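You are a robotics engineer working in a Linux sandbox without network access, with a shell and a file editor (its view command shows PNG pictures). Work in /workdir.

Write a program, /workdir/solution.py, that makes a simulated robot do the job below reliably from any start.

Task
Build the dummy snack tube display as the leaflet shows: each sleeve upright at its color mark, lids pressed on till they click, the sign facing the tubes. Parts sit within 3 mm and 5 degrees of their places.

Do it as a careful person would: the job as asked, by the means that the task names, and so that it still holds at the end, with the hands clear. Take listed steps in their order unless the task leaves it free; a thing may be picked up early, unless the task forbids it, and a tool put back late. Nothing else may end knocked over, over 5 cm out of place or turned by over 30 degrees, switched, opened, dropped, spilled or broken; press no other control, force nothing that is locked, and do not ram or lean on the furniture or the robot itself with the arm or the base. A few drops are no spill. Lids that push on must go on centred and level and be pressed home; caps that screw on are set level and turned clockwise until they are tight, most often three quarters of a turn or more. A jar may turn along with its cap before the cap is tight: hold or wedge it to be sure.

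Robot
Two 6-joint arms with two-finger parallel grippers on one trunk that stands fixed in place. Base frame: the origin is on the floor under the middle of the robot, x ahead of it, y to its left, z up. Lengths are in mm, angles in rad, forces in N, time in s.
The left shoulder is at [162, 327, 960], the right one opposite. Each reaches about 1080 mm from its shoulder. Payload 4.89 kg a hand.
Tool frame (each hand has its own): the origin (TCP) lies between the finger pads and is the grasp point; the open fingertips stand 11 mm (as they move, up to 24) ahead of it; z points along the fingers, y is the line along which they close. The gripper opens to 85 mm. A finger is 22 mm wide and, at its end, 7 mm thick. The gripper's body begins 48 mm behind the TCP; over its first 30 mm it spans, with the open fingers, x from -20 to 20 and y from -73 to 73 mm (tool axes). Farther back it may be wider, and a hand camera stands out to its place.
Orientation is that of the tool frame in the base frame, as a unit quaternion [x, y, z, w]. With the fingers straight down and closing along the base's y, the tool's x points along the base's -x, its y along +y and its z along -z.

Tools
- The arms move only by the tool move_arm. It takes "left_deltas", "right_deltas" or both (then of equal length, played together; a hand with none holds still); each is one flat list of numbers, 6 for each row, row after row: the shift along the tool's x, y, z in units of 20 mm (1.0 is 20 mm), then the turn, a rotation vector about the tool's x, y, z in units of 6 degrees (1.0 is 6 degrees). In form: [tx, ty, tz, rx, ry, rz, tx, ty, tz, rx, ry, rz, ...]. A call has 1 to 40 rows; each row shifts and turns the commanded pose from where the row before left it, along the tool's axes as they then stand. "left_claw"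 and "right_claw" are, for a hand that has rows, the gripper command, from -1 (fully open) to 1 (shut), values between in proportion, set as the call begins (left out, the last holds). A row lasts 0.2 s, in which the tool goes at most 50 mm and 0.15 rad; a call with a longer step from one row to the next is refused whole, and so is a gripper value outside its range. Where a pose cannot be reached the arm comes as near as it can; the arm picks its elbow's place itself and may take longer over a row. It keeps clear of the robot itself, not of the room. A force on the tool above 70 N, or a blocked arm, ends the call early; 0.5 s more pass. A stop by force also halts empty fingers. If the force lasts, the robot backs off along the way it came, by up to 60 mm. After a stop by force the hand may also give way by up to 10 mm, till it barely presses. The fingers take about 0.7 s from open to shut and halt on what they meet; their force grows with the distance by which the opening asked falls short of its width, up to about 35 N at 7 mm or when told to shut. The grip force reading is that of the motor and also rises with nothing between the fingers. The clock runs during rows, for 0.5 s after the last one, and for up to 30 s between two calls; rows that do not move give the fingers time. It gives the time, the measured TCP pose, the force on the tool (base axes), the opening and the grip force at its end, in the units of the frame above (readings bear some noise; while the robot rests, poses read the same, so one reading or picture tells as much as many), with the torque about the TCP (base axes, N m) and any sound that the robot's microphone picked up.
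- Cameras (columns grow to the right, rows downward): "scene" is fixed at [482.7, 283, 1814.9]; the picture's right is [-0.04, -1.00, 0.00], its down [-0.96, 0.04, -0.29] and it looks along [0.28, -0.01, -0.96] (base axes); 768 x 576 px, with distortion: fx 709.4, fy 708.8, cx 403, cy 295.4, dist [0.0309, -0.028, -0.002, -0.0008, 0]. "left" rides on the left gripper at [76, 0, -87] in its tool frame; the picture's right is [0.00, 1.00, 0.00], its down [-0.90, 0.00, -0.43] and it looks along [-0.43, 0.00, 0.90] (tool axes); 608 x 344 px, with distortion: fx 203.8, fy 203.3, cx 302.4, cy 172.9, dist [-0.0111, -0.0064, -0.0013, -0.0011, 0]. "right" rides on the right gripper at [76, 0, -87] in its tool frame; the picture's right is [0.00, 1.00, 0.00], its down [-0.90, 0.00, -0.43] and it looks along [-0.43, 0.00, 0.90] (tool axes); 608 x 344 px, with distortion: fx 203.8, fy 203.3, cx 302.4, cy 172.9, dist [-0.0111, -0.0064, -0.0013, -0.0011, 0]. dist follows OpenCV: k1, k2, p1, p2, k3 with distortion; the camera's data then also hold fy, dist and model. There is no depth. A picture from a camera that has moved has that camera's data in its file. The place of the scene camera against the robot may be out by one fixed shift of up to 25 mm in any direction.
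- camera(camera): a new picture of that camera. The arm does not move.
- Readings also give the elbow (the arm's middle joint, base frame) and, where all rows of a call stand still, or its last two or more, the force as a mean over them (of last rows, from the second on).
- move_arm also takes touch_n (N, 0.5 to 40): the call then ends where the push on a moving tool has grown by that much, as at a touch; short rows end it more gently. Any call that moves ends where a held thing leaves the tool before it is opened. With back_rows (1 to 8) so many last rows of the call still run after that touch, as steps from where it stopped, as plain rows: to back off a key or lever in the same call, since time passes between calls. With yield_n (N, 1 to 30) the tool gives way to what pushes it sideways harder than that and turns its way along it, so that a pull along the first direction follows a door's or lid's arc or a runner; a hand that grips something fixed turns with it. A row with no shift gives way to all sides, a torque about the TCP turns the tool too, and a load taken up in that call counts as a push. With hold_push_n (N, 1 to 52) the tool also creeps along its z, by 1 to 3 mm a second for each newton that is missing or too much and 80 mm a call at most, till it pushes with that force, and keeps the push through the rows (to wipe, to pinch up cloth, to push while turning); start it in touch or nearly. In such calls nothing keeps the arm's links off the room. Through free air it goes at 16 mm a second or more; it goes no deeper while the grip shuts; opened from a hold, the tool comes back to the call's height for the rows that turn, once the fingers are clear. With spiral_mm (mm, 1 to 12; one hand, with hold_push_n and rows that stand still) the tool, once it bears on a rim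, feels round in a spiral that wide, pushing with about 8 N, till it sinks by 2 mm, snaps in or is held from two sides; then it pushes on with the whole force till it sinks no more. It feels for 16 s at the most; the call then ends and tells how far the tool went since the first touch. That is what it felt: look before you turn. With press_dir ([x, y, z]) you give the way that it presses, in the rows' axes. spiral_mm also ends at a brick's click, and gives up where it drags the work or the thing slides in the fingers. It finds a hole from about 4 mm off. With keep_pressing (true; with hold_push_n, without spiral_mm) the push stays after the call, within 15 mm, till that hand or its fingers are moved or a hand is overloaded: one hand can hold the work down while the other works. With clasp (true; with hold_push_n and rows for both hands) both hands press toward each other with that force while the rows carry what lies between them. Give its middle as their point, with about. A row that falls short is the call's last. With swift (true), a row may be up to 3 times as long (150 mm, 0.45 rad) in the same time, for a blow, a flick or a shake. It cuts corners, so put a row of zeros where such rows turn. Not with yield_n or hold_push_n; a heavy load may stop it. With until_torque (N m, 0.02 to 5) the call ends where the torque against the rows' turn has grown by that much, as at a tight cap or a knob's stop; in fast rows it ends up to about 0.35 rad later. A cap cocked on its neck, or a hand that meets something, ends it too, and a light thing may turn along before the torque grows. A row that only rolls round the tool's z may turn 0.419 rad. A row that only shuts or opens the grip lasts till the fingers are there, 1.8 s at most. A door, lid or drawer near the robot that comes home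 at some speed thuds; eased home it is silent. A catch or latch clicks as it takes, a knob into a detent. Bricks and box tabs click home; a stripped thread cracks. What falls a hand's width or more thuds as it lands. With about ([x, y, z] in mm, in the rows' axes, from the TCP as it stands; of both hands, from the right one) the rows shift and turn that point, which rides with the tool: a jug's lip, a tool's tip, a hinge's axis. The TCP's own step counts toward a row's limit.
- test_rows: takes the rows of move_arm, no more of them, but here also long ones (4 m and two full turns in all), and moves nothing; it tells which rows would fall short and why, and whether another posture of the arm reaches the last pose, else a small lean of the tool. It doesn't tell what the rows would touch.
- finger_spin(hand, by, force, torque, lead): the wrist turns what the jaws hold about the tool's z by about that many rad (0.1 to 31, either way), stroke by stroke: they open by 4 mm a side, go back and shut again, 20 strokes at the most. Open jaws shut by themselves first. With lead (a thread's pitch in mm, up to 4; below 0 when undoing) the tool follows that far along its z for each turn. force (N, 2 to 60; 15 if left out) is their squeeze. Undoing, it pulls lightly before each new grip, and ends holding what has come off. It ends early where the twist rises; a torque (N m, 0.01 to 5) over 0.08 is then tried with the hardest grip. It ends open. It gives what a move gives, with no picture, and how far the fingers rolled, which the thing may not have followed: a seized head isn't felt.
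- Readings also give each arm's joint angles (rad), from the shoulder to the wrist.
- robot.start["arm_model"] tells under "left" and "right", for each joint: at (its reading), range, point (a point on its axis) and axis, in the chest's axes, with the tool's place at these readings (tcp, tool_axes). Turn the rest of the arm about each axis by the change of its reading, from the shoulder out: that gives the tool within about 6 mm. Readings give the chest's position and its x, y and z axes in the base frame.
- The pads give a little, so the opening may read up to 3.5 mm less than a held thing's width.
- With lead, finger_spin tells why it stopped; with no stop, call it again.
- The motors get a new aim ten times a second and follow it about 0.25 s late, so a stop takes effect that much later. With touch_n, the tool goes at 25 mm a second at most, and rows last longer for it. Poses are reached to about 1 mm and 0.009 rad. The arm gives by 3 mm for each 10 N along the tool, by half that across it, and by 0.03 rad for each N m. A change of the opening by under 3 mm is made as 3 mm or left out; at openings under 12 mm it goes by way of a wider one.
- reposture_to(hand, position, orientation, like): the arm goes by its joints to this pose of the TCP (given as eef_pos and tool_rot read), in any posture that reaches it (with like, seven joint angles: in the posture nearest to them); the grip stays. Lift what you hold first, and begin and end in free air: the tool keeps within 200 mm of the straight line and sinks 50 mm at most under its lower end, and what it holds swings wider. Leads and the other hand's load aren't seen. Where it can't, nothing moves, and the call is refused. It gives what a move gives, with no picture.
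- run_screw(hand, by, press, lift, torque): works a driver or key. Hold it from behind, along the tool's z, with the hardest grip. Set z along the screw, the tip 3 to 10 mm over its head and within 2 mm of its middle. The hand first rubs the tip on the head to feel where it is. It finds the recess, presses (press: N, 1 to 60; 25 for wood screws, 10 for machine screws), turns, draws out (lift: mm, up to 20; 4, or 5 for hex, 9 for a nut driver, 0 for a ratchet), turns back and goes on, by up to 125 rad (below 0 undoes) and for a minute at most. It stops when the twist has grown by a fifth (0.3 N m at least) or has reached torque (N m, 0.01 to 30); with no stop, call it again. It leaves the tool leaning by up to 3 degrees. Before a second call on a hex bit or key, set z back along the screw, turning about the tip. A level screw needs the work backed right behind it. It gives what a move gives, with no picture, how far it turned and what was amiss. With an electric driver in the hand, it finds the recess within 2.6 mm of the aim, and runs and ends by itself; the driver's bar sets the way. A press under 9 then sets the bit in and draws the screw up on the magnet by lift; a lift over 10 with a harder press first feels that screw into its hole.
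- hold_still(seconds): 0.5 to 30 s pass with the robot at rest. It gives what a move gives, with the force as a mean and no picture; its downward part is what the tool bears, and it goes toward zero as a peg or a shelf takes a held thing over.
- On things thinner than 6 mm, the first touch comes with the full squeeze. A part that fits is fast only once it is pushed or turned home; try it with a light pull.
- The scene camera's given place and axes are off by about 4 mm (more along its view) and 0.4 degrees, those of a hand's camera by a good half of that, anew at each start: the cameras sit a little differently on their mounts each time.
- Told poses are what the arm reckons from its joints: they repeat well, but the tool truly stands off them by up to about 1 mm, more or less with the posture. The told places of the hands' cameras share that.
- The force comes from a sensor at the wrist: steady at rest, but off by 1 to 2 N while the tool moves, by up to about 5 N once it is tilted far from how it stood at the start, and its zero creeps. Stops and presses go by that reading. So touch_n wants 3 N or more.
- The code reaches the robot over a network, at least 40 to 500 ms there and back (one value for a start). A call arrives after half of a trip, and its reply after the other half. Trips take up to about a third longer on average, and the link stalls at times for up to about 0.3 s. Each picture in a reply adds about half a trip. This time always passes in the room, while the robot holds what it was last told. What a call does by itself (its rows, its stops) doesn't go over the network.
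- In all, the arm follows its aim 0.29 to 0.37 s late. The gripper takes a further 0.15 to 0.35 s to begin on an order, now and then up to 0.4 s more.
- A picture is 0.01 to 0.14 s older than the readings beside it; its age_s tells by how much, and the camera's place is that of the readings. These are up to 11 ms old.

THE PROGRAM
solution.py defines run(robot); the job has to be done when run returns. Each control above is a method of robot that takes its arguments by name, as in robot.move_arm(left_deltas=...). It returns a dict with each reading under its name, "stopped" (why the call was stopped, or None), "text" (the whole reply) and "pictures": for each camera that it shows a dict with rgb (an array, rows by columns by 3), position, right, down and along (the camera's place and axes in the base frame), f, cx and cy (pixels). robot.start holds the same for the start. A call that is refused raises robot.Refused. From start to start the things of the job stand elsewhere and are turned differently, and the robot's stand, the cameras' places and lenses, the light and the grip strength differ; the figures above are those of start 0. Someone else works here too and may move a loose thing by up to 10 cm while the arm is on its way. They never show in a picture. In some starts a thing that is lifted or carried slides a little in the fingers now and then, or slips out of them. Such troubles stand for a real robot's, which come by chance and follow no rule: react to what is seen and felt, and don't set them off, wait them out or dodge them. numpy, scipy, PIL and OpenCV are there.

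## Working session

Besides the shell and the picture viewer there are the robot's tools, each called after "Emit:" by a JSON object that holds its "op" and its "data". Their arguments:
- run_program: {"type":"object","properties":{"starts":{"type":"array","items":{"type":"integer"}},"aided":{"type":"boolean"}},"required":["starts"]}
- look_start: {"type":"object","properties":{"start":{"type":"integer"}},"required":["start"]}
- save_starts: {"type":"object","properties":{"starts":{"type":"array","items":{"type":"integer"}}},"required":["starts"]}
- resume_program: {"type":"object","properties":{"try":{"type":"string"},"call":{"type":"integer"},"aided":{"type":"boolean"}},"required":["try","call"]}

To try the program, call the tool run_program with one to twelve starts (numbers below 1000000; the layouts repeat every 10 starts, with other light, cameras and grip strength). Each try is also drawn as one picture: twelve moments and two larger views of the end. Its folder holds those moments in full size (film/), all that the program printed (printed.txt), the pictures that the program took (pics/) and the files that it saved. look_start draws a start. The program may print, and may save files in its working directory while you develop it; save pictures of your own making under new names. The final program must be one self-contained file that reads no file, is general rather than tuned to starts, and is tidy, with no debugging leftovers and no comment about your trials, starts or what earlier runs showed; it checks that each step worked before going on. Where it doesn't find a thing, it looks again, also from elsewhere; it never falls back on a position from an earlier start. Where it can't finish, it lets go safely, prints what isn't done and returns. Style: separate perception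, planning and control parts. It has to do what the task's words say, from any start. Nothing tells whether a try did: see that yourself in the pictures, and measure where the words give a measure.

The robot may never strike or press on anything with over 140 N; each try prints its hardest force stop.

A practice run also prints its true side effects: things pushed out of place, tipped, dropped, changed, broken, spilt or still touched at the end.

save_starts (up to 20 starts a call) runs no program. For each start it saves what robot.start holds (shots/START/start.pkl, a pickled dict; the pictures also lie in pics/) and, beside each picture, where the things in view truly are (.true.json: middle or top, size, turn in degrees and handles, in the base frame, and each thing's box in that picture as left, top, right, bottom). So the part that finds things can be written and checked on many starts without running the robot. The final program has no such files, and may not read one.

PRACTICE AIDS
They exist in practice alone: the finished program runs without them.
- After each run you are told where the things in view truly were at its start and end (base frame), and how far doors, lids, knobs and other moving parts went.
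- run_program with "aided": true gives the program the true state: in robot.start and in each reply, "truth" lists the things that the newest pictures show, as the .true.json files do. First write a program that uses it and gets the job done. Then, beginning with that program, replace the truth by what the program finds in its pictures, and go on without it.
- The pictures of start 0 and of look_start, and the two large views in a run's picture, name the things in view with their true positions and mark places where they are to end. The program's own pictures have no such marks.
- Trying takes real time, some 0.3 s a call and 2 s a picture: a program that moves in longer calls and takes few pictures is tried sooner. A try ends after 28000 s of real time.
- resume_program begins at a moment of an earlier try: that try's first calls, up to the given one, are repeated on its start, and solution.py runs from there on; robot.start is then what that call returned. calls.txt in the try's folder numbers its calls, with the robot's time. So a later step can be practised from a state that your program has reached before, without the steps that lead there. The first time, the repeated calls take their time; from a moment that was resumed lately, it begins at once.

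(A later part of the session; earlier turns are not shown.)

Emit:
{"op": "run_program", "data": {"starts": [0], "aided": true}}

```text
start 0: the program ran to its end; ended at 99 s after 73 calls; force stops 0; side effects: none; picture: runs/003_start0/film.png
truly, at the start (base frame, mm): display stand middle [809.0, 293.0, 751.0], turned -88.0 degrees; ballast weight middle [704.0, 99.0, 754.0], turned -179.0 degrees; wooden core middle [752.0, 489.0, 781.0], turned -59.0 degrees; green sleeve middle [754.0, 579.0, 783.0], turned 65.0 degrees; ballast weight middle [944.0, 350.0, 754.0], turned -56.0 degrees; wooden core middle [664.0, 391.0, 781.0], turned 46.0 degrees; pink sleeve middle [843.0, 582.0, 783.0], turned 11.0 degrees; ballast weight middle [680.0, 253.0, 754.0], turned 141.0 degrees; wooden core middle [870.0, 480.0, 781.0], turned 95.0 degrees; blue sleeve middle [668.0, 620.0, 783.0], turned -111.0 degrees; display sign middle [830.0, -108.0, 835.0], turned -162.0 degrees; tube lid middle [673.0, -7.0, 747.0], turned 149.0 degrees; tube lid middle [857.0, 92.0, 747.0], turned 74.0 degrees; tube lid middle [975.0, 64.0, 747.0], turned 166.0 degrees; sign rest middle [829.0, -105.0, 750.0], turned -72.0 degrees
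truly, at the end (base frame, mm): display stand middle [809.0, 293.0, 751.0], turned -88.0 degrees; ballast weight middle [704.0, 99.0, 754.0], turned -179.0 degrees; wooden core middle [752.0, 489.0, 781.0], turned -59.0 degrees; green sleeve middle [754.0, 579.0, 783.0], turned 65.0 degrees; ballast weight middle [944.0, 350.0, 754.0], turned -56.0 degrees; wooden core middle [665.0, 391.0, 781.0], turned 46.0 degrees; pink sleeve middle [843.0, 582.0, 783.0], turned 11.0 degrees; ballast weight middle [681.0, 253.0, 754.0], turned 141.0 degrees; wooden core middle [870.0, 480.0, 781.0], turned 95.0 degrees; blue sleeve middle [669.0, 620.0, 783.0], turned -111.0 degrees; display sign middle [830.0, -108.0, 835.0], turned -162.0 degrees; tube lid middle [673.0, -7.0, 747.0], turned 149.0 degrees; tube lid middle [857.0, 92.0, 747.0], turned 74.0 degrees; tube lid middle [975.0, 64.0, 747.0], turned 166.0 degrees; sign rest middle [829.0, -105.0, 750.0], turned -72.0 degrees; leaflet middle [1111.0, 369.0, 873.0], turned -87.0 degrees
8 13.1 [0.4, 0.2, 1.0] 64.4
claw -0.10588235294117654 52.8 19.4 [0.4, 0.1, 0.5] 66.4
pic sheld left 0.5
go left [ 668.  620. 1000.] err [ 1.1  0.4 -0.5] rot [0.    0.006 0.006] F [0.1, -0.3, -0.2] T [0.04, 0.0, -0.01] w 52.8 19.2 t 68.8 None [] 1.32
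pic sheld1000 left 0.49
go left [668. 620. 815.] err [ 0.   0.  -0.5] rot [-0.004  0.    -0.004] F [0.0, -1.1, 0.5] T [0.13, 0.0, -0.01] w 52.8 18.9 t 70.7 None [] 1.07
go left [668. 620. 800.] err [-0.2  0.  12.3] rot [-0.004  0.    -0.004] F [0.0, -0.2, 1.0] T [-0.01, -0.01, 0.0] w 52.8 19.3 t 71.9 stopped in row 1 (left hand): the force on the tool changed by as much as was asked; the commanded pose now lies on the row's line, as far along as the tool got [] 0.95
claw -1.0 84.8 0.0 [-0.2, -0.1, 0.5] 74.2
go left [ 668.  620. 1000.] err [-0.3 -0.6 -0.5] rot [ 0.    -0.004  0.008] F [-0.4, -0.6, -0.5] T [0.08, -0.05, -0.03] w 84.8 0.0 t 75.9 None [] 0.55
go left [ 500  600 1050] err [0.3 0.3 0.5] rot [ 0.006 -0.002 -0.002] F [0.5, -0.8, 0.3] T [0.09, 0.07, 0.0] w 84.8 0.1 t 77.8 None [] 0.84
go right [ 857.   92. 1000.] err [-76.  -18.7  11.2] rot [ 0.002 -0.004 -0.002] F [-0.5, 0.5, 0.4] T [-0.09, -0.05, 0.0] w 85.2 0.1 t 80.0 None [] 0.67
go right [857.  92. 810.] err [-47.7 -13.  122.4] rot [ 0.004 -0.006 -0.002] F [-0.4, -0.1, 0.0] T [0.0, -0.07, 0.01] w 85.2 0.0 t 81.3 None [] 0.38
pic l810 right 0.68
go right [857.  92. 762.] err [-33.3  -9.3 113.8] rot [ 0.008 -0.008 -0.002] F [-0.2, 0.5, 0.2] T [-0.06, -0.03, 0.01] w 85.2 0.0 t 82.8 None [] 0.41
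pic l762 right 0.43
claw -0.5529411764705883 66.4 0.1 [-0.4, 0.2, -0.3] 85.0
claw -0.45882352941176463 62.4 0.2 [-0.2, 0.2, -0.2] 87.2
claw -0.388235294117647 59.1 0.0 [-0.3, 0.0, -0.2] 88.9
claw -0.3176470588235294 56.4 0.1 [0.0, 0.2, -0.1] 90.6
claw -0.24705882352941178 53.2 0.0 [0.0, 0.0, -0.2] 92.3
go right [857.  92. 900.] err [-32.6  -9.9 -23.4] rot [ 0.008 -0.01  -0.002] F [-0.5, 0.2, -0.4] T [-0.03, -0.09, 0.01] w 53.2 0.2 t 93.2 None [] 0.72
pic lheld right 0.44
go right [857.  92. 765.] err [-26.3  -8.5  83.7] rot [ 0.008 -0.014  0.   ] F [0.3, -0.4, -0.1] T [0.05, 0.05, 0.02] w 53.2 0.0 t 94.3 None [] 0.49
go right [857.  92. 750.] err [-22.   -7.6  76.2] rot [ 0.01  -0.016 -0.002] F [-0.3, 0.1, 0.8] T [-0.03, -0.05, 0.03] w 53.2 0.0 t 96.0 None [] 0.48
claw -1.0 85.2 0.1 [-0.5, -0.1, 0.6] 98.1
go right [ 857.   92. 1000.] err [ -22.2   -7.7 -162.7] rot [ 0.014 -0.022 -0.002] F [-0.6, 0.1, -0.2] T [-0.02, -0.09, -0.01] w 85.2 0.2 t 99.0 None [] 0.77
```

```bash
cd /workdir; ls runs/003_start0 runs/003_start0/pics | head -40; cut -c1-330 runs/003_start0/printed.txt | sed -n '2,90p'
```

```text
runs/003_start0:
calls.txt
film
film.png
log.pkl
pics
printed.txt
solution.py

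runs/003_start0/pics:
000_left.json
000_left.png
000_right.json
000_right.png
000_scene.json
000_scene.png
002_left.json
002_left.png
005_left.json
005_left.png
007_left.json
007_left.png
009_left.json
009_left.png
014_left.json
014_left.png
016_left.json
016_left.png
019_left.json
019_left.png
022_left.json
022_left.png
030_left.json
030_left.png
033_left.json
033_left.png
035_left.json
035_left.png
038_left.json
038_left.png
go left [809. 293. 950.] err [-1.1 -0.3 -0.3] rot [0.002 0.002 0.   ] F [-0.5, -0.8, -0.6] T [0.11, -0.08, 0.01] w 85.2 0.1 t 3.7 None [] 1.64
time_s: 3.7
left_eef_pos: [807.9, 292.7, 949.7]
left_tool_rot: [0.0, 1.0, 0.001, -0.001]
left_contact_force: [-0.5, -0.8, -0.6]
left_torque: [0.11, -0.08, 0.01]
left_width: 85.2
left_gripper_force: 0.1
left_joint angles: [-0.009, 0.682, 0.0, 1.141, 1.82, 1.573, -0.009]
left_elbow: [328.0, 415.0, 1289.9]
right_eef_pos: [560.0, 20.9, 1047.2]
right_tool_rot: [0.001, 1.0, 0.0, 0.0]
right_contact_force: [0.0, 0.7, 0.1]
right_torque: [-0.11, 0.01, -0.01]
right_width: 85.2
right_gripper_force: 0.0
right_joint angles: [0.52, 0.401, 0.0, 1.33, 1.73, 1.571, 0.522]
right_elbow: [199.8, -332.1, 1350.9]
left joints allow a turn about the tool's z of: [2.967, -2.967]
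chest position: [0.2, -0.3, 960.1]
chest axes: [[1.0, -0.0002, 0.0], [0.0002, 1.0, 0.0], [0.0, 0.0, 1.0]]
dict_keys(['stopped', 'text', 'time_s', 'left_eef_pos', 'left_tool_rot', 'left_contact_force', 'left_torque', 'left_width', 'left_gripper_force', 'left_joint angles', 'left_elbow', 'right_eef_pos', 'right_tool_rot', 'right_contact_force', 'right_torque', 'right_width', 'right_gripper_force', 'right_joint angles', 'right_elbow', 
pic stand950 left 0.61
taken
dict_keys(['stopped', 'text', 'taken', 'truth', 'pictures'])
go left [809. 293. 870.] err [ 0.6 -0.5  0.2] rot [0.    0.002 0.   ] F [-0.4, -0.2, 0.2] T [0.02, -0.06, 0.02] w 85.2 0.1 t 5.3 None [] 0.48
pic stand870 left 0.68
go left [809. 293. 800.] err [ 0.   0.4 -0.2] rot [ 0.    -0.006  0.   ] F [0.1, 0.0, 0.3] T [-0.01, 0.0, 0.03] w 85.2 0.1 t 7.0 None [] 0.43
pic stand800 left 0.41
go left [859. 363. 790.] err [-0.1  0.2 -0.4] rot [-0.002  0.     0.   ] F [0.1, -0.6, 0.6] T [0.07, 0.02, -0.01] w 85.2 0.1 t 8.9 None [] 0.66
pic slot790 left 0.43
go left [809. 293. 900.] err [0.2 0.3 0.1] rot [ 0.    -0.002  0.   ] F [0.5, -0.2, -0.2] T [0.02, 0.08, -0.01] w 85.2 0.1 t 10.6 None [] 0.62
go left [680. 253. 900.] err [ 0.1 -0.8  0.7] rot [0.    0.002 0.   ] F [0.0, -0.4, -0.3] T [0.05, 0.03, 0.0] w 85.2 0.2 t 12.1 None [] 0.83
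go left [680. 253. 810.] err [0.5 0.2 0.1] rot [-0.002  0.006  0.   ] F [-0.1, -0.9, 0.7] T [0.11, -0.02, 0.02] w 85.2 0.1 t 13.8 None [] 0.63
pic w810 left 0.46
go left [680. 253. 767.] err [-0.5  0.1  0.3] rot [-0.002 -0.004  0.   ] F [-0.1, -0.4, 0.3] T [0.05, -0.03, 0.02] w 85.2 0.1 t 15.5 None [] 0.48
pic w767 left 0.5
claw 1.0 22.0 34.6 [-3.0, -0.4, 13.2] 18.5
pic wheld left 0.49
go left [680. 253. 900.] err [ 0.6  0.1 -5.8] rot [0.    0.002 0.   ] F [0.1, -0.5, -2.9] T [0.07, -0.01, -0.02] w 22.0 34.8 t 20.8 None [] 1.13
pic wheld900 left 0.77
go left [680. 253. 769.] err [ 0.3 -0.1  3.5] rot [0. 0. 0.] F [-1.8, 0.2, 6.8] T [-0.02, 0.13, 0.01] w 22.0 34.7 t 22.5 None [] 1.13
go left [680. 253. 760.] err [ 0.5 -0.1 12.5] rot [0. 0. 0.] F [0.3, -0.8, 1.8] T [0.07, 0.08, -0.02] w 22.0 35.0 t 23.5 stopped in row 1 (left hand): the force on the tool changed by as much as was asked; the commanded pose now lies on the row's line, as far along as the tool got [] 0.6
claw -1.0 85.2 0.0 [0.4, -0.6, 0.6] 26.3
go left [680. 253. 900.] err [-0.5  0.1  0. ] rot [0. 0. 0.] F [-0.3, -0.7, -0.6] T [0.09, -0.04, -0.01] w 85.2 0.0 t 27.8 None [] 1.0
go left [664. 391. 900.] err [-0.1  0.3 -0.3] rot [-0.002  0.     0.   ] F [-0.4, -0.8, -0.1] T [0.11, -0.07, -0.01] w 85.2 0.2 t 29.4 None [] 0.78
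go left [664. 391. 860.] err [0.3 0.1 0.3] rot [0. 0. 0.] F [-0.5, 0.1, 0.4] T [-0.02, -0.06, 0.01] w 85.2 0.0 t 30.7 None [] 0.62
pic c860 left 0.52
go left [664. 391. 810.] err [0.1 0.1 0.5] rot [0. 0. 0.] F [-0.3, -0.7, -0.1] T [0.09, -0.03, 0.0] w 85.2 0.0 t 32.4 None [] 0.76
pic c810 left 0.75
claw 1.0 47.2 33.0 [0.0, -0.9, 0.3] 35.0
pic cheld left 0.56
go left [ 664.  391. 1000.] err [-0.4 -0.4 -0.7] rot [0. 0. 0.] F [-0.5, -0.4, -0.6] T [0.06, -0.05, 0.01] w 47.2 33.2 t 37.5 None [] 1.27
pic cheld1000 left 0.74
go left [ 620  260 1080] err [ 0.9 -0.1 -0.2] rot [ 0.006 -0.001 -0.002] F [-2.2, 2.7, -2.2] T [-0.39, -0.23, 0.32] w 47.2 33.3 t 40.2 None [] 1.4
pic coreunder right 0.53
pic coreunder scene 0.84
go left [ 664.  391. 1000.] err [-0.1 -0.8  0.2] rot [-0.002  0.004  0.   ] F [0.1, -0.9, -0.7] T [0.11, -0.01, 0.02] w 47.2 34.1 t 43.0 None [] 1.81
go left [664. 391. 813.] err [ 0.8 -0.4 -0.2] rot [-0.002 -0.006 -0.002] F [0.1, -0.5, -0.9] T [0.06, 0.01, 0.01] w 47.2 34.0 t 44.7 None [] 0.75
go left [664. 391. 800.] err [ 0.8  0.2 10.4] rot [-0.002 -0.006 -0.002] F [0.0, 0.3, 1.0] T [-0.07, -0.05, 0.0] w 47.2 34.0 t 45.9 stopped in row 1 (left hand): the force on the tool changed by as much as was asked; the commanded pose now lies on the row's line, as far along as the tool got [] 0.48
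claw -1.0 85.2 0.1 [-0.2, 0.4, 0.5] 48.2
go left [664. 391. 920.] err [-0.2  0.1 -0.1] rot [ 0.    -0.002  0.   ] F [-0.3, -0.2, -0.3] T [0.02, -0.05, -0.01] w 85.2 0.2 t 49.5 None [] 0.38
go left [668. 620. 920.] err [-0.5 -1.7 -0.2] rot [-0.002  0.    -0.002] F [-0.6, -0.2, -0.2] T [0.01, -0.06, -0.01] w 85.2 0.1 t 52.3 None [] 0.69
go left [668. 620. 860.] err [-0.1  1.6  0.6] rot [0.004 0.004 0.006] F [-0.4, -0.9, 0.1] T [0.1, -0.07, -0.01] w 85.2 0.0 t 54.7 None [] 1.04
pic s860 left 0.43
go left [668. 620. 812.] err [-0.9 -0.5 -0.1] rot [ 0.002 -0.004 -0.004] F [0.5, 0.1, 0.3] T [-0.03, 0.07, 0.0] w 85.2 0.1 t 56.4 None [] 0.54
pic s810 left 0.44
claw -0.41176470588235303 60.1 0.0 [0.4, 0.2, 0.4] 58.9
claw -0.3176470588235294 56.0 0.0 [0.3, 0.1, 0.3] 60.6
claw -0.24705882352941178 53.6 1.8 [0.3, 0.0, 0.4] 62.3
claw -0.17647058823529416 52.8 13.1 [0.4, 0.2, 1.0] 64.4
claw -0.10588235294117654 52.8 19.4 [0.4, 0.1, 0.5] 66.4
pic sheld left 0.5
go left [ 668.  620. 1000.] err [ 1.1  0.4 -0.5] rot [0.    0.006 0.006] F [0.1, -0.3, -0.2] T [0.04, 0.0, -0.01] w 52.8 19.2 t 68.8 None [] 1.32
pic sheld1000 left 0.49
go left [668. 620. 815.] err [ 0.   0.  -0.5] rot [-0.004  0.    -0.004] F [0.0, -1.1, 0.5] T [0.13, 0.0, -0.01] w 52.8 18.9 t 70.7 None [] 1.07
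go left [668. 620. 800.] err [-0.2  0.  12.3] rot [-0.004  0.    -0.004] F [0.0, -0.2, 1.0] T [-0.01, -0.01, 0.0] w 52.8 19.3 t 71.9 stopped in row 1 (left hand): the force on the tool changed by as much as was asked; the commanded pose now lies on the row's line, as far along as the tool got [] 0.95
claw -1.0 84.8 0.0 [-0.2, -0.1, 0.5] 74.2
go left [ 668.  620. 1000.] err [-0.3 -0.6 -0.5] rot [ 0.    -0.004  0.008] F [-0.4, -0.6, -0.5] T [0.08, -0.05, -0.03] w 84.8 0.0 t 75.9 None [] 0.55
go left [ 500  600 1050] err [0.3 0.3 0.5] rot [ 0.006 -0.002 -0.002] F [0.5, -0.8, 0.3] T [0.09, 0.07, 0.0] w 84.8 0.1 t 77.8 None [] 0.84
go right [ 857.   92. 1000.] err [-76.  -18.7  11.2] rot [ 0.002 -0.004 -0.002] F [-0.5, 0.5, 0.4] T [-0.09, -0.05, 0.0] w 85.2 0.1 t 80.0 None [] 0.67
go right [857.  92. 810.] err [-47.7 -13.  122.4] rot [ 0.004 -0.006 -0.002] F [-0.4, -0.1, 0.0] T [0.0, -0.07, 0.01] w 85.2 0.0 t 81.3 None [] 0.38
pic l810 right 0.68
go right [857.  92. 762.] err [-33.3  -9.3 113.8] rot [ 0.008 -0.008 -0.002] F [-0.2, 0.5, 0.2] T [-0.06, -0.03, 0.01] w 85.2 0.0 t 82.8 None [] 0.41
pic l762 right 0.43
claw -0.5529411764705883 66.4 0.1 [-0.4, 0.2, -0.3] 85.0
claw -0.45882352941176463 62.4 0.2 [-0.2, 0.2, -0.2] 87.2
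claw -0.388235294117647 59.1 0.0 [-0.3, 0.0, -0.2] 88.9
claw -0.3176470588235294 56.4 0.1 [0.0, 0.2, -0.1] 90.6
```

```bash
cd /workdir; cat > dev/mont.py <<'EOF'
import sys,pickle,cv2,numpy as np
def mont(ims,cols,out,scale=1):
    h=max(i.shape[0] for i in ims); w=max(i.shape[1] for i in ims)
    ims=[np.pad(i,((0,h-i.shape[0]),(0,w-i.shape[1]),(0,0))) for i in ims]
    while len(ims)%cols: ims.append(np.zeros_like(ims[0]))
    M=np.vstack([np.hstack(ims[i:i+cols]) for i in range(0,len(ims),cols)])
    if scale!=1: M=cv2.resize(M,None,fx=scale,fy=scale,interpolation=cv2.INTER_CUBIC if scale>1 else cv2.INTER_AREA)
    cv2.imwrite(out,M)
if __name__=='__main__':
    L=pickle.load(open(sys.argv[1]+'/log.pkl','rb')); tags=sys.argv[4:]
    ims=[]
    for t in tags:
        for tag,c,r in L:
            if tag==t:
                im=r['pictures'][c]['rgb'][:,:,::-1].copy(); cv2.putText(im,tag,(4,14),0,.5,(0,255,255),1); ims.append(im)
    mont(ims,int(sys.argv[2]),'/workdir/tmp/m.png',float(sys.argv[3]))
EOF
python3 dev/mont.py runs/003_start0 2 1.25 stand950 stand870 stand800 slot790 w810 wheld900; cp tmp/m.png tmp/m1.png;  python3 dev/mont.py runs/003_start0 2 1.25 c860 cheld cheld1000 s860 sheld1000 l810
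```

```text
(no output)
```

View /workdir/tmp/m1.png

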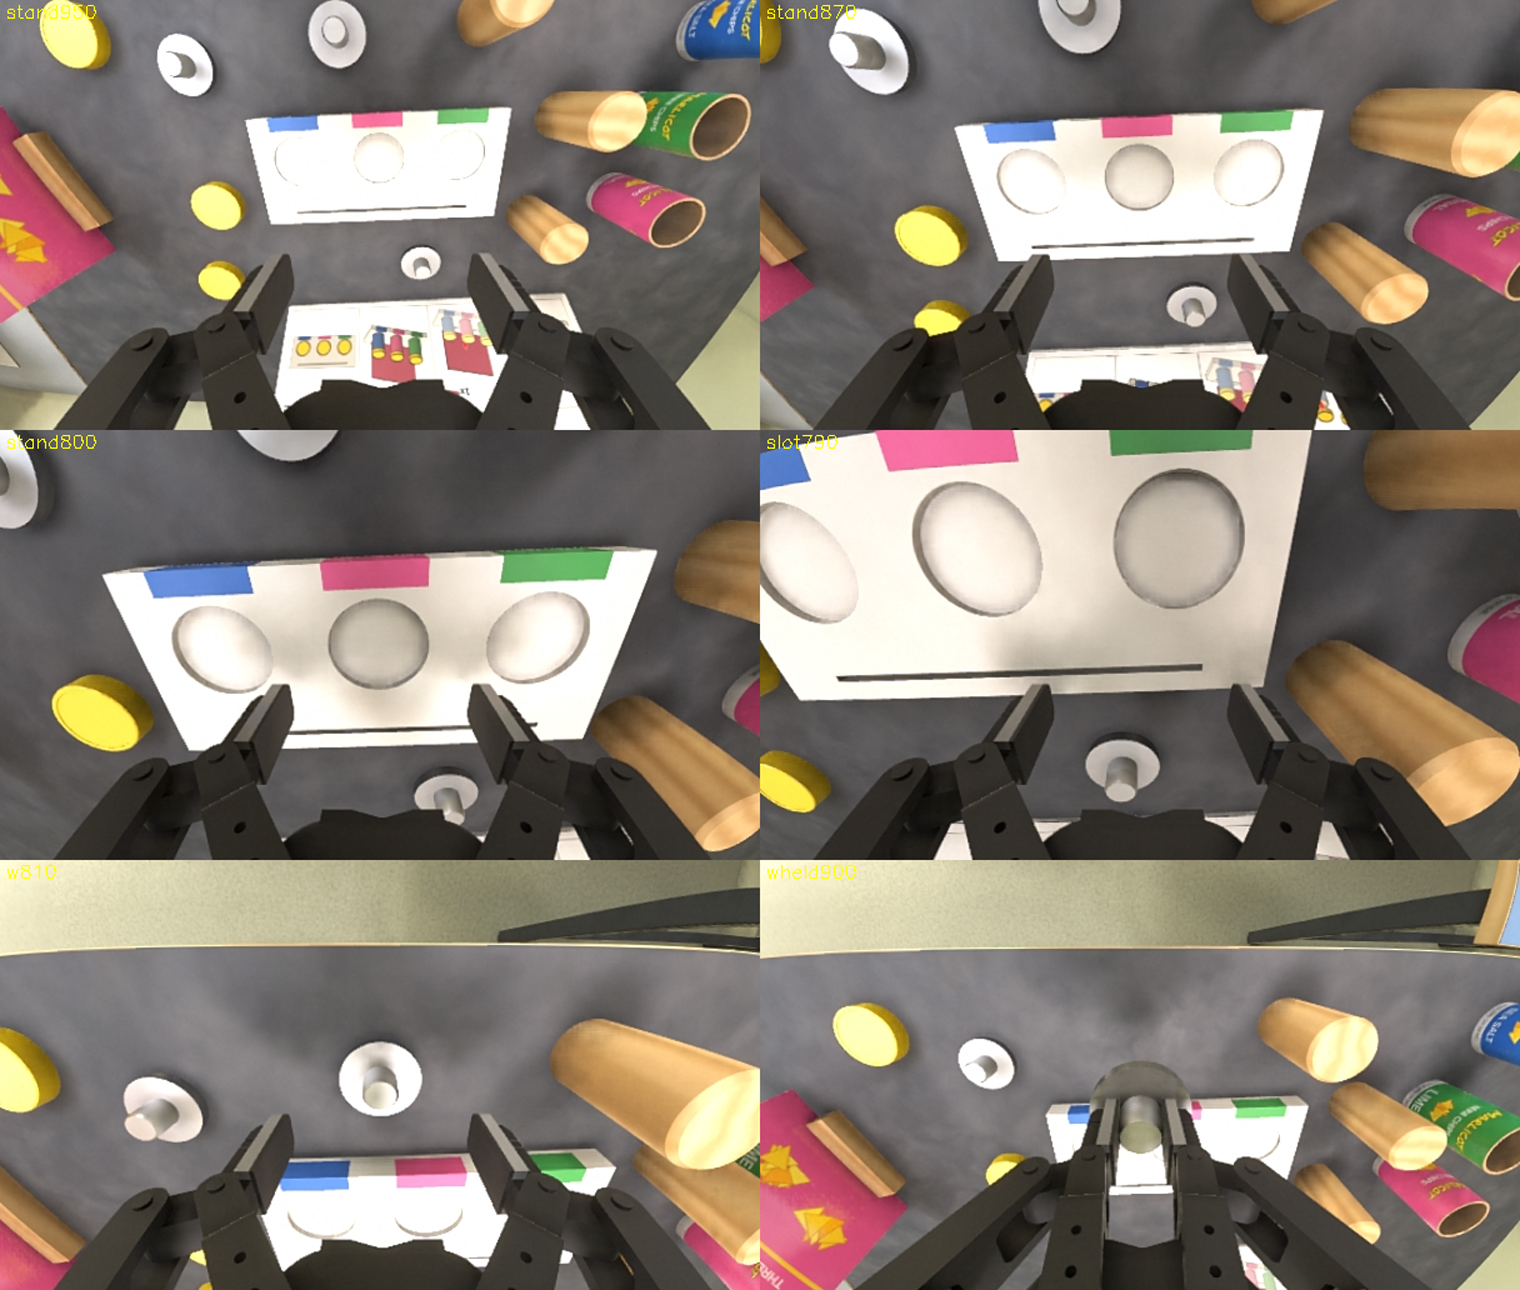

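View /workdir/tmp/m.png

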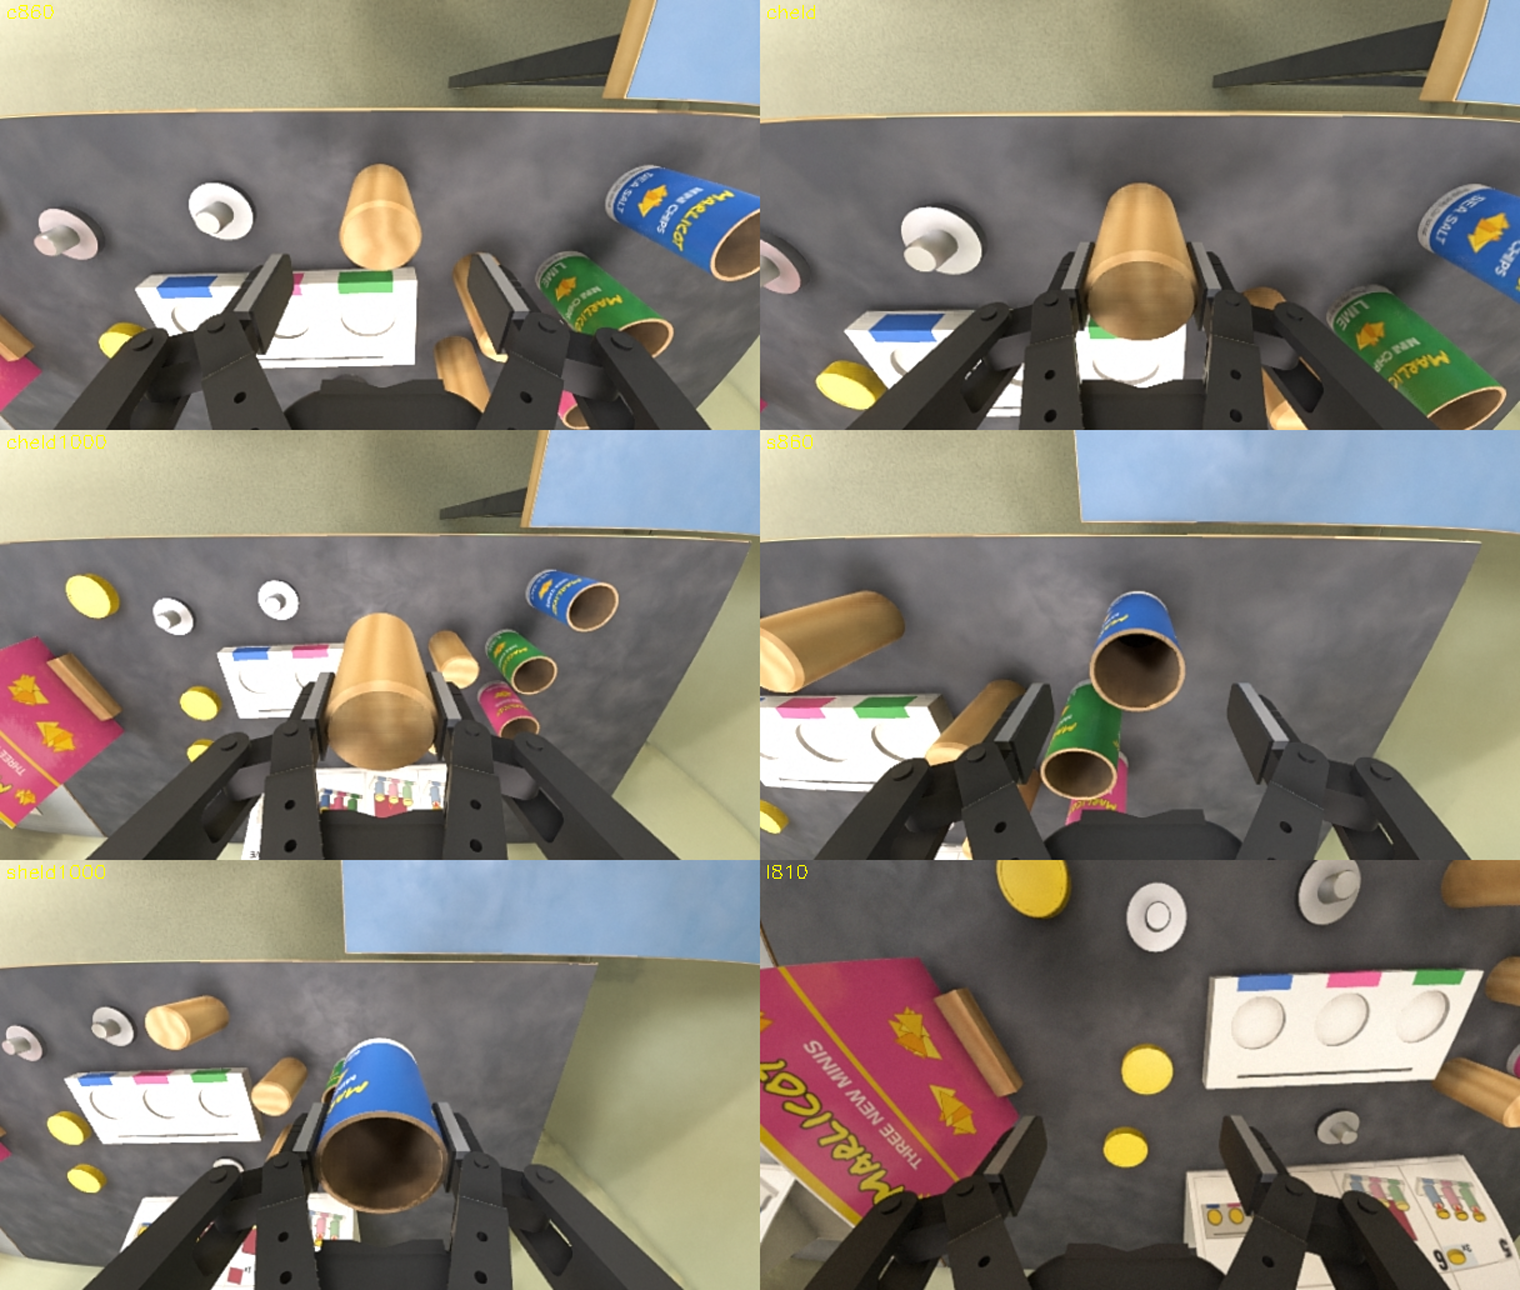

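```bash
cd /workdir; python3 dev/mont.py runs/003_start0 2 1 coreunder; ls runs/003_start0/film; python3 -c "
import cv2; print(cv2.imread('runs/003_start0/film.png').shape)"; head -5 runs/003_start0/calls.txt; sed -n 1p runs/003_start0/printed.txt | cut -c1-400
```

```text
00_0s.png
01_11s.png
02_16s.png
03_26s.png
04_38s.png
05_46s.png
06_52s.png
07_64s.png
08_76s.png
09_87s.png
10_92s.png
11_99s.png
(1000, 1280, 3)
1 3.7 s move_arm
2 3.8 s camera
3 5.3 s move_arm
4 5.4 s camera
5 7.0 s move_arm
[{'name': 'display stand', 'centre': [809.0, 293.0, 751.0], 'size': [270.0, 120.0, 23.0], 'yaw': -88.0, 'tilt': 0, 'foot_top_z': [740.0, 763.0]}, {'name': 'ballast weight', 'centre': [704.0, 99.0, 754.0], 'size': [54.0, 54.0, 29.0], 'yaw': -179.0, 'tilt': 0, 'foot_top_z': [740.0, 769.0]}, {'name': 'wooden core', 'centre': [752.0, 489.0, 781.0], 'size': [48.0, 48.0, 83.0], 'yaw': -59.0, 'tilt': 0, 
```

View /workdir/tmp/m.png

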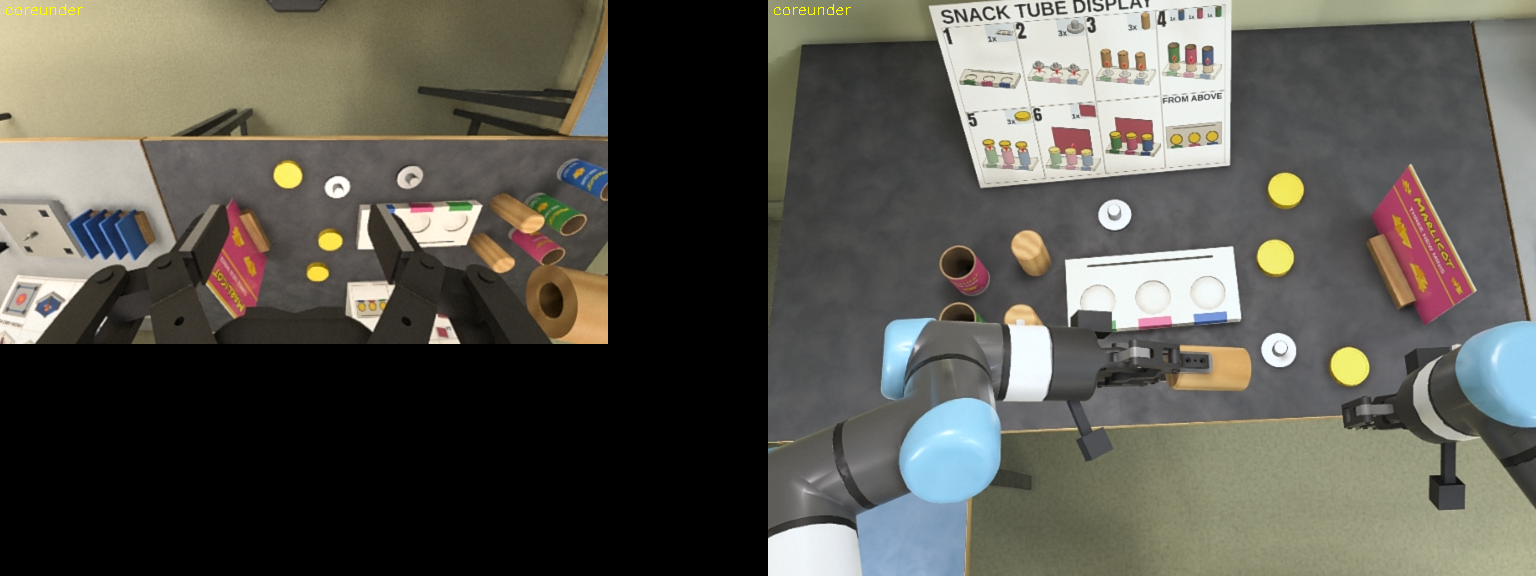

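View /workdir/runs/003_start0/film.png

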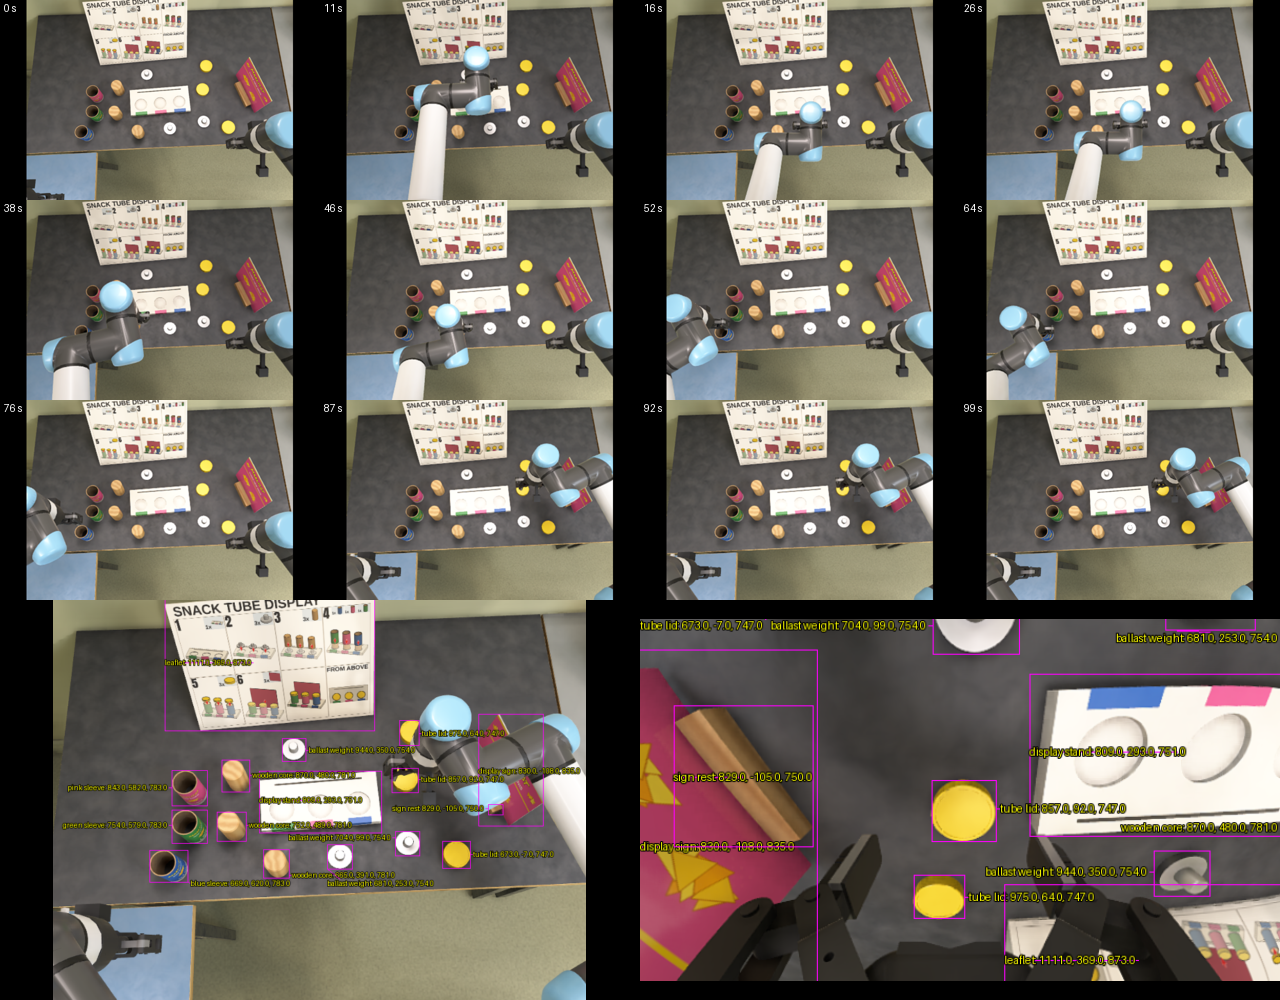

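```bash
cd /workdir
cat > dev/m1.py <<'EOF'
import pickle,cv2,numpy as np,sys,json
sys.path.insert(0,'dev')
from mont import mont
def proj(p,P):
    R=np.array([p['right'],p['down'],p['along']]); c=(P-p['position'])@R.T
    x=c[...,0]/c[...,2];y=c[...,1]/c[...,2];k1,k2,p1,p2,k3=p['dist'];r2=x*x+y*y;g=1+k1*r2+k2*r2*r2
    return np.stack([p['f']*(x*g+2*p1*x*y+p2*(r2+2*x*x))+p['cx'],p['fy']*(y*g+p1*(r2+2*y*y)+2*p2*x*y)+p['cy']],-1)
L=pickle.load(open('runs/003_start0/log.pkl','rb'))
ims=[]
for tag,c,r in L:
    if tag in('stand870','stand800','slot790'):
        p=r['pictures'][c]; a=np.radians(-88)
        u,v=np.meshgrid(np.arange(-150,150,.25),np.arange(70,-70,-.25))
        P=np.stack([809+u*np.cos(a)-v*np.sin(a),293+u*np.sin(a)+v*np.cos(a),763+0*u],-1)
        m=proj(p,P).astype(np.float32)
        im=cv2.remap(p['rgb'][:,:,::-1],m[...,0],m[...,1],cv2.INTER_CUBIC)
        for k in range(-150,150,10): cv2.line(im,((k+150)*4,0),((k+150)*4,12 if k%50 else 25),(0,0,255),1)
        for k in range(-70,70,10): cv2.line(im,(0,(70-k)*4),(12 if k%50 else 25,(70-k)*4),(0,0,255),1)
        ims.append(im)
mont(ims[1:],1,'tmp/m.png')
for tag,c,r in L:
    for t in r['truth']:
        if t['name']=='leaflet': print(t);break
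    else: continue
    break
for s in range(10):
    T=json.load(open(f'shots/{s}/pics/000_scene.true.json'))['things']
    print(s,[ (t['name'].split()[-1][:2],int(np.hypot(t['centre'][0]-60,t['centre'][1]-420)),int(np.hypot(t['centre'][0]-60,t['centre'][1]+420))) for t in T if 'stand' in t['name'] or 'display sign' in t['name'] or min(np.hypot(t['centre'][0]-60,abs(t['centre'][1])-420),999)>900])
EOF
python3 dev/m1.py; grep -l leaflet shots/*/pics/*.true.json | head
```

```text
{'name': 'leaflet', 'centre': [1111.0, 369.0, 873.0], 'size': [420.0, 193.0, 265.0], 'yaw': -87.0, 'tilt': 0, 'foot_top_z': [740.0, 1005.0]}
0 [('st', 759, 1034), ('si', 933, 830), ('li', 981, 1035)]
1 [('st', 712, 1024), ('we', 921, 1131), ('sl', 906, 1331), ('we', 964, 1073), ('co', 921, 1230), ('si', 984, 867), ('li', 920, 925)]
2 [('st', 768, 1051), ('we', 916, 1106), ('co', 912, 1252), ('sl', 917, 1332), ('we', 915, 1016), ('si', 899, 769), ('li', 984, 954)]
3 [('st', 790, 1172), ('co', 913, 1271), ('co', 926, 1141), ('co', 956, 1425), ('si', 914, 794), ('li', 1000, 1059)]
4 [('st', 796, 1072), ('sl', 920, 1341), ('we', 1021, 1022), ('si', 1009, 908), ('li', 927, 936)]
5 [('st', 769, 1068), ('co', 939, 1348), ('we', 958, 1053), ('si', 935, 822), ('li', 1010, 1000)]
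6 [('st', 758, 1050), ('we', 903, 1125), ('co', 915, 1306), ('si', 902, 771), ('li', 909, 1001)]
7 [('st', 1176, 789), ('sl', 1150, 1026), ('co', 1222, 1032), ('si', 1197, 524)]
8 [('st', 1086, 692), ('co', 1217, 936), ('sl', 1087, 1005), ('si', 1180, 474)]
9 [('st', 790, 1080), ('we', 936, 1020), ('we', 1018, 947), ('si', 880, 775), ('li', 960, 958)]
```

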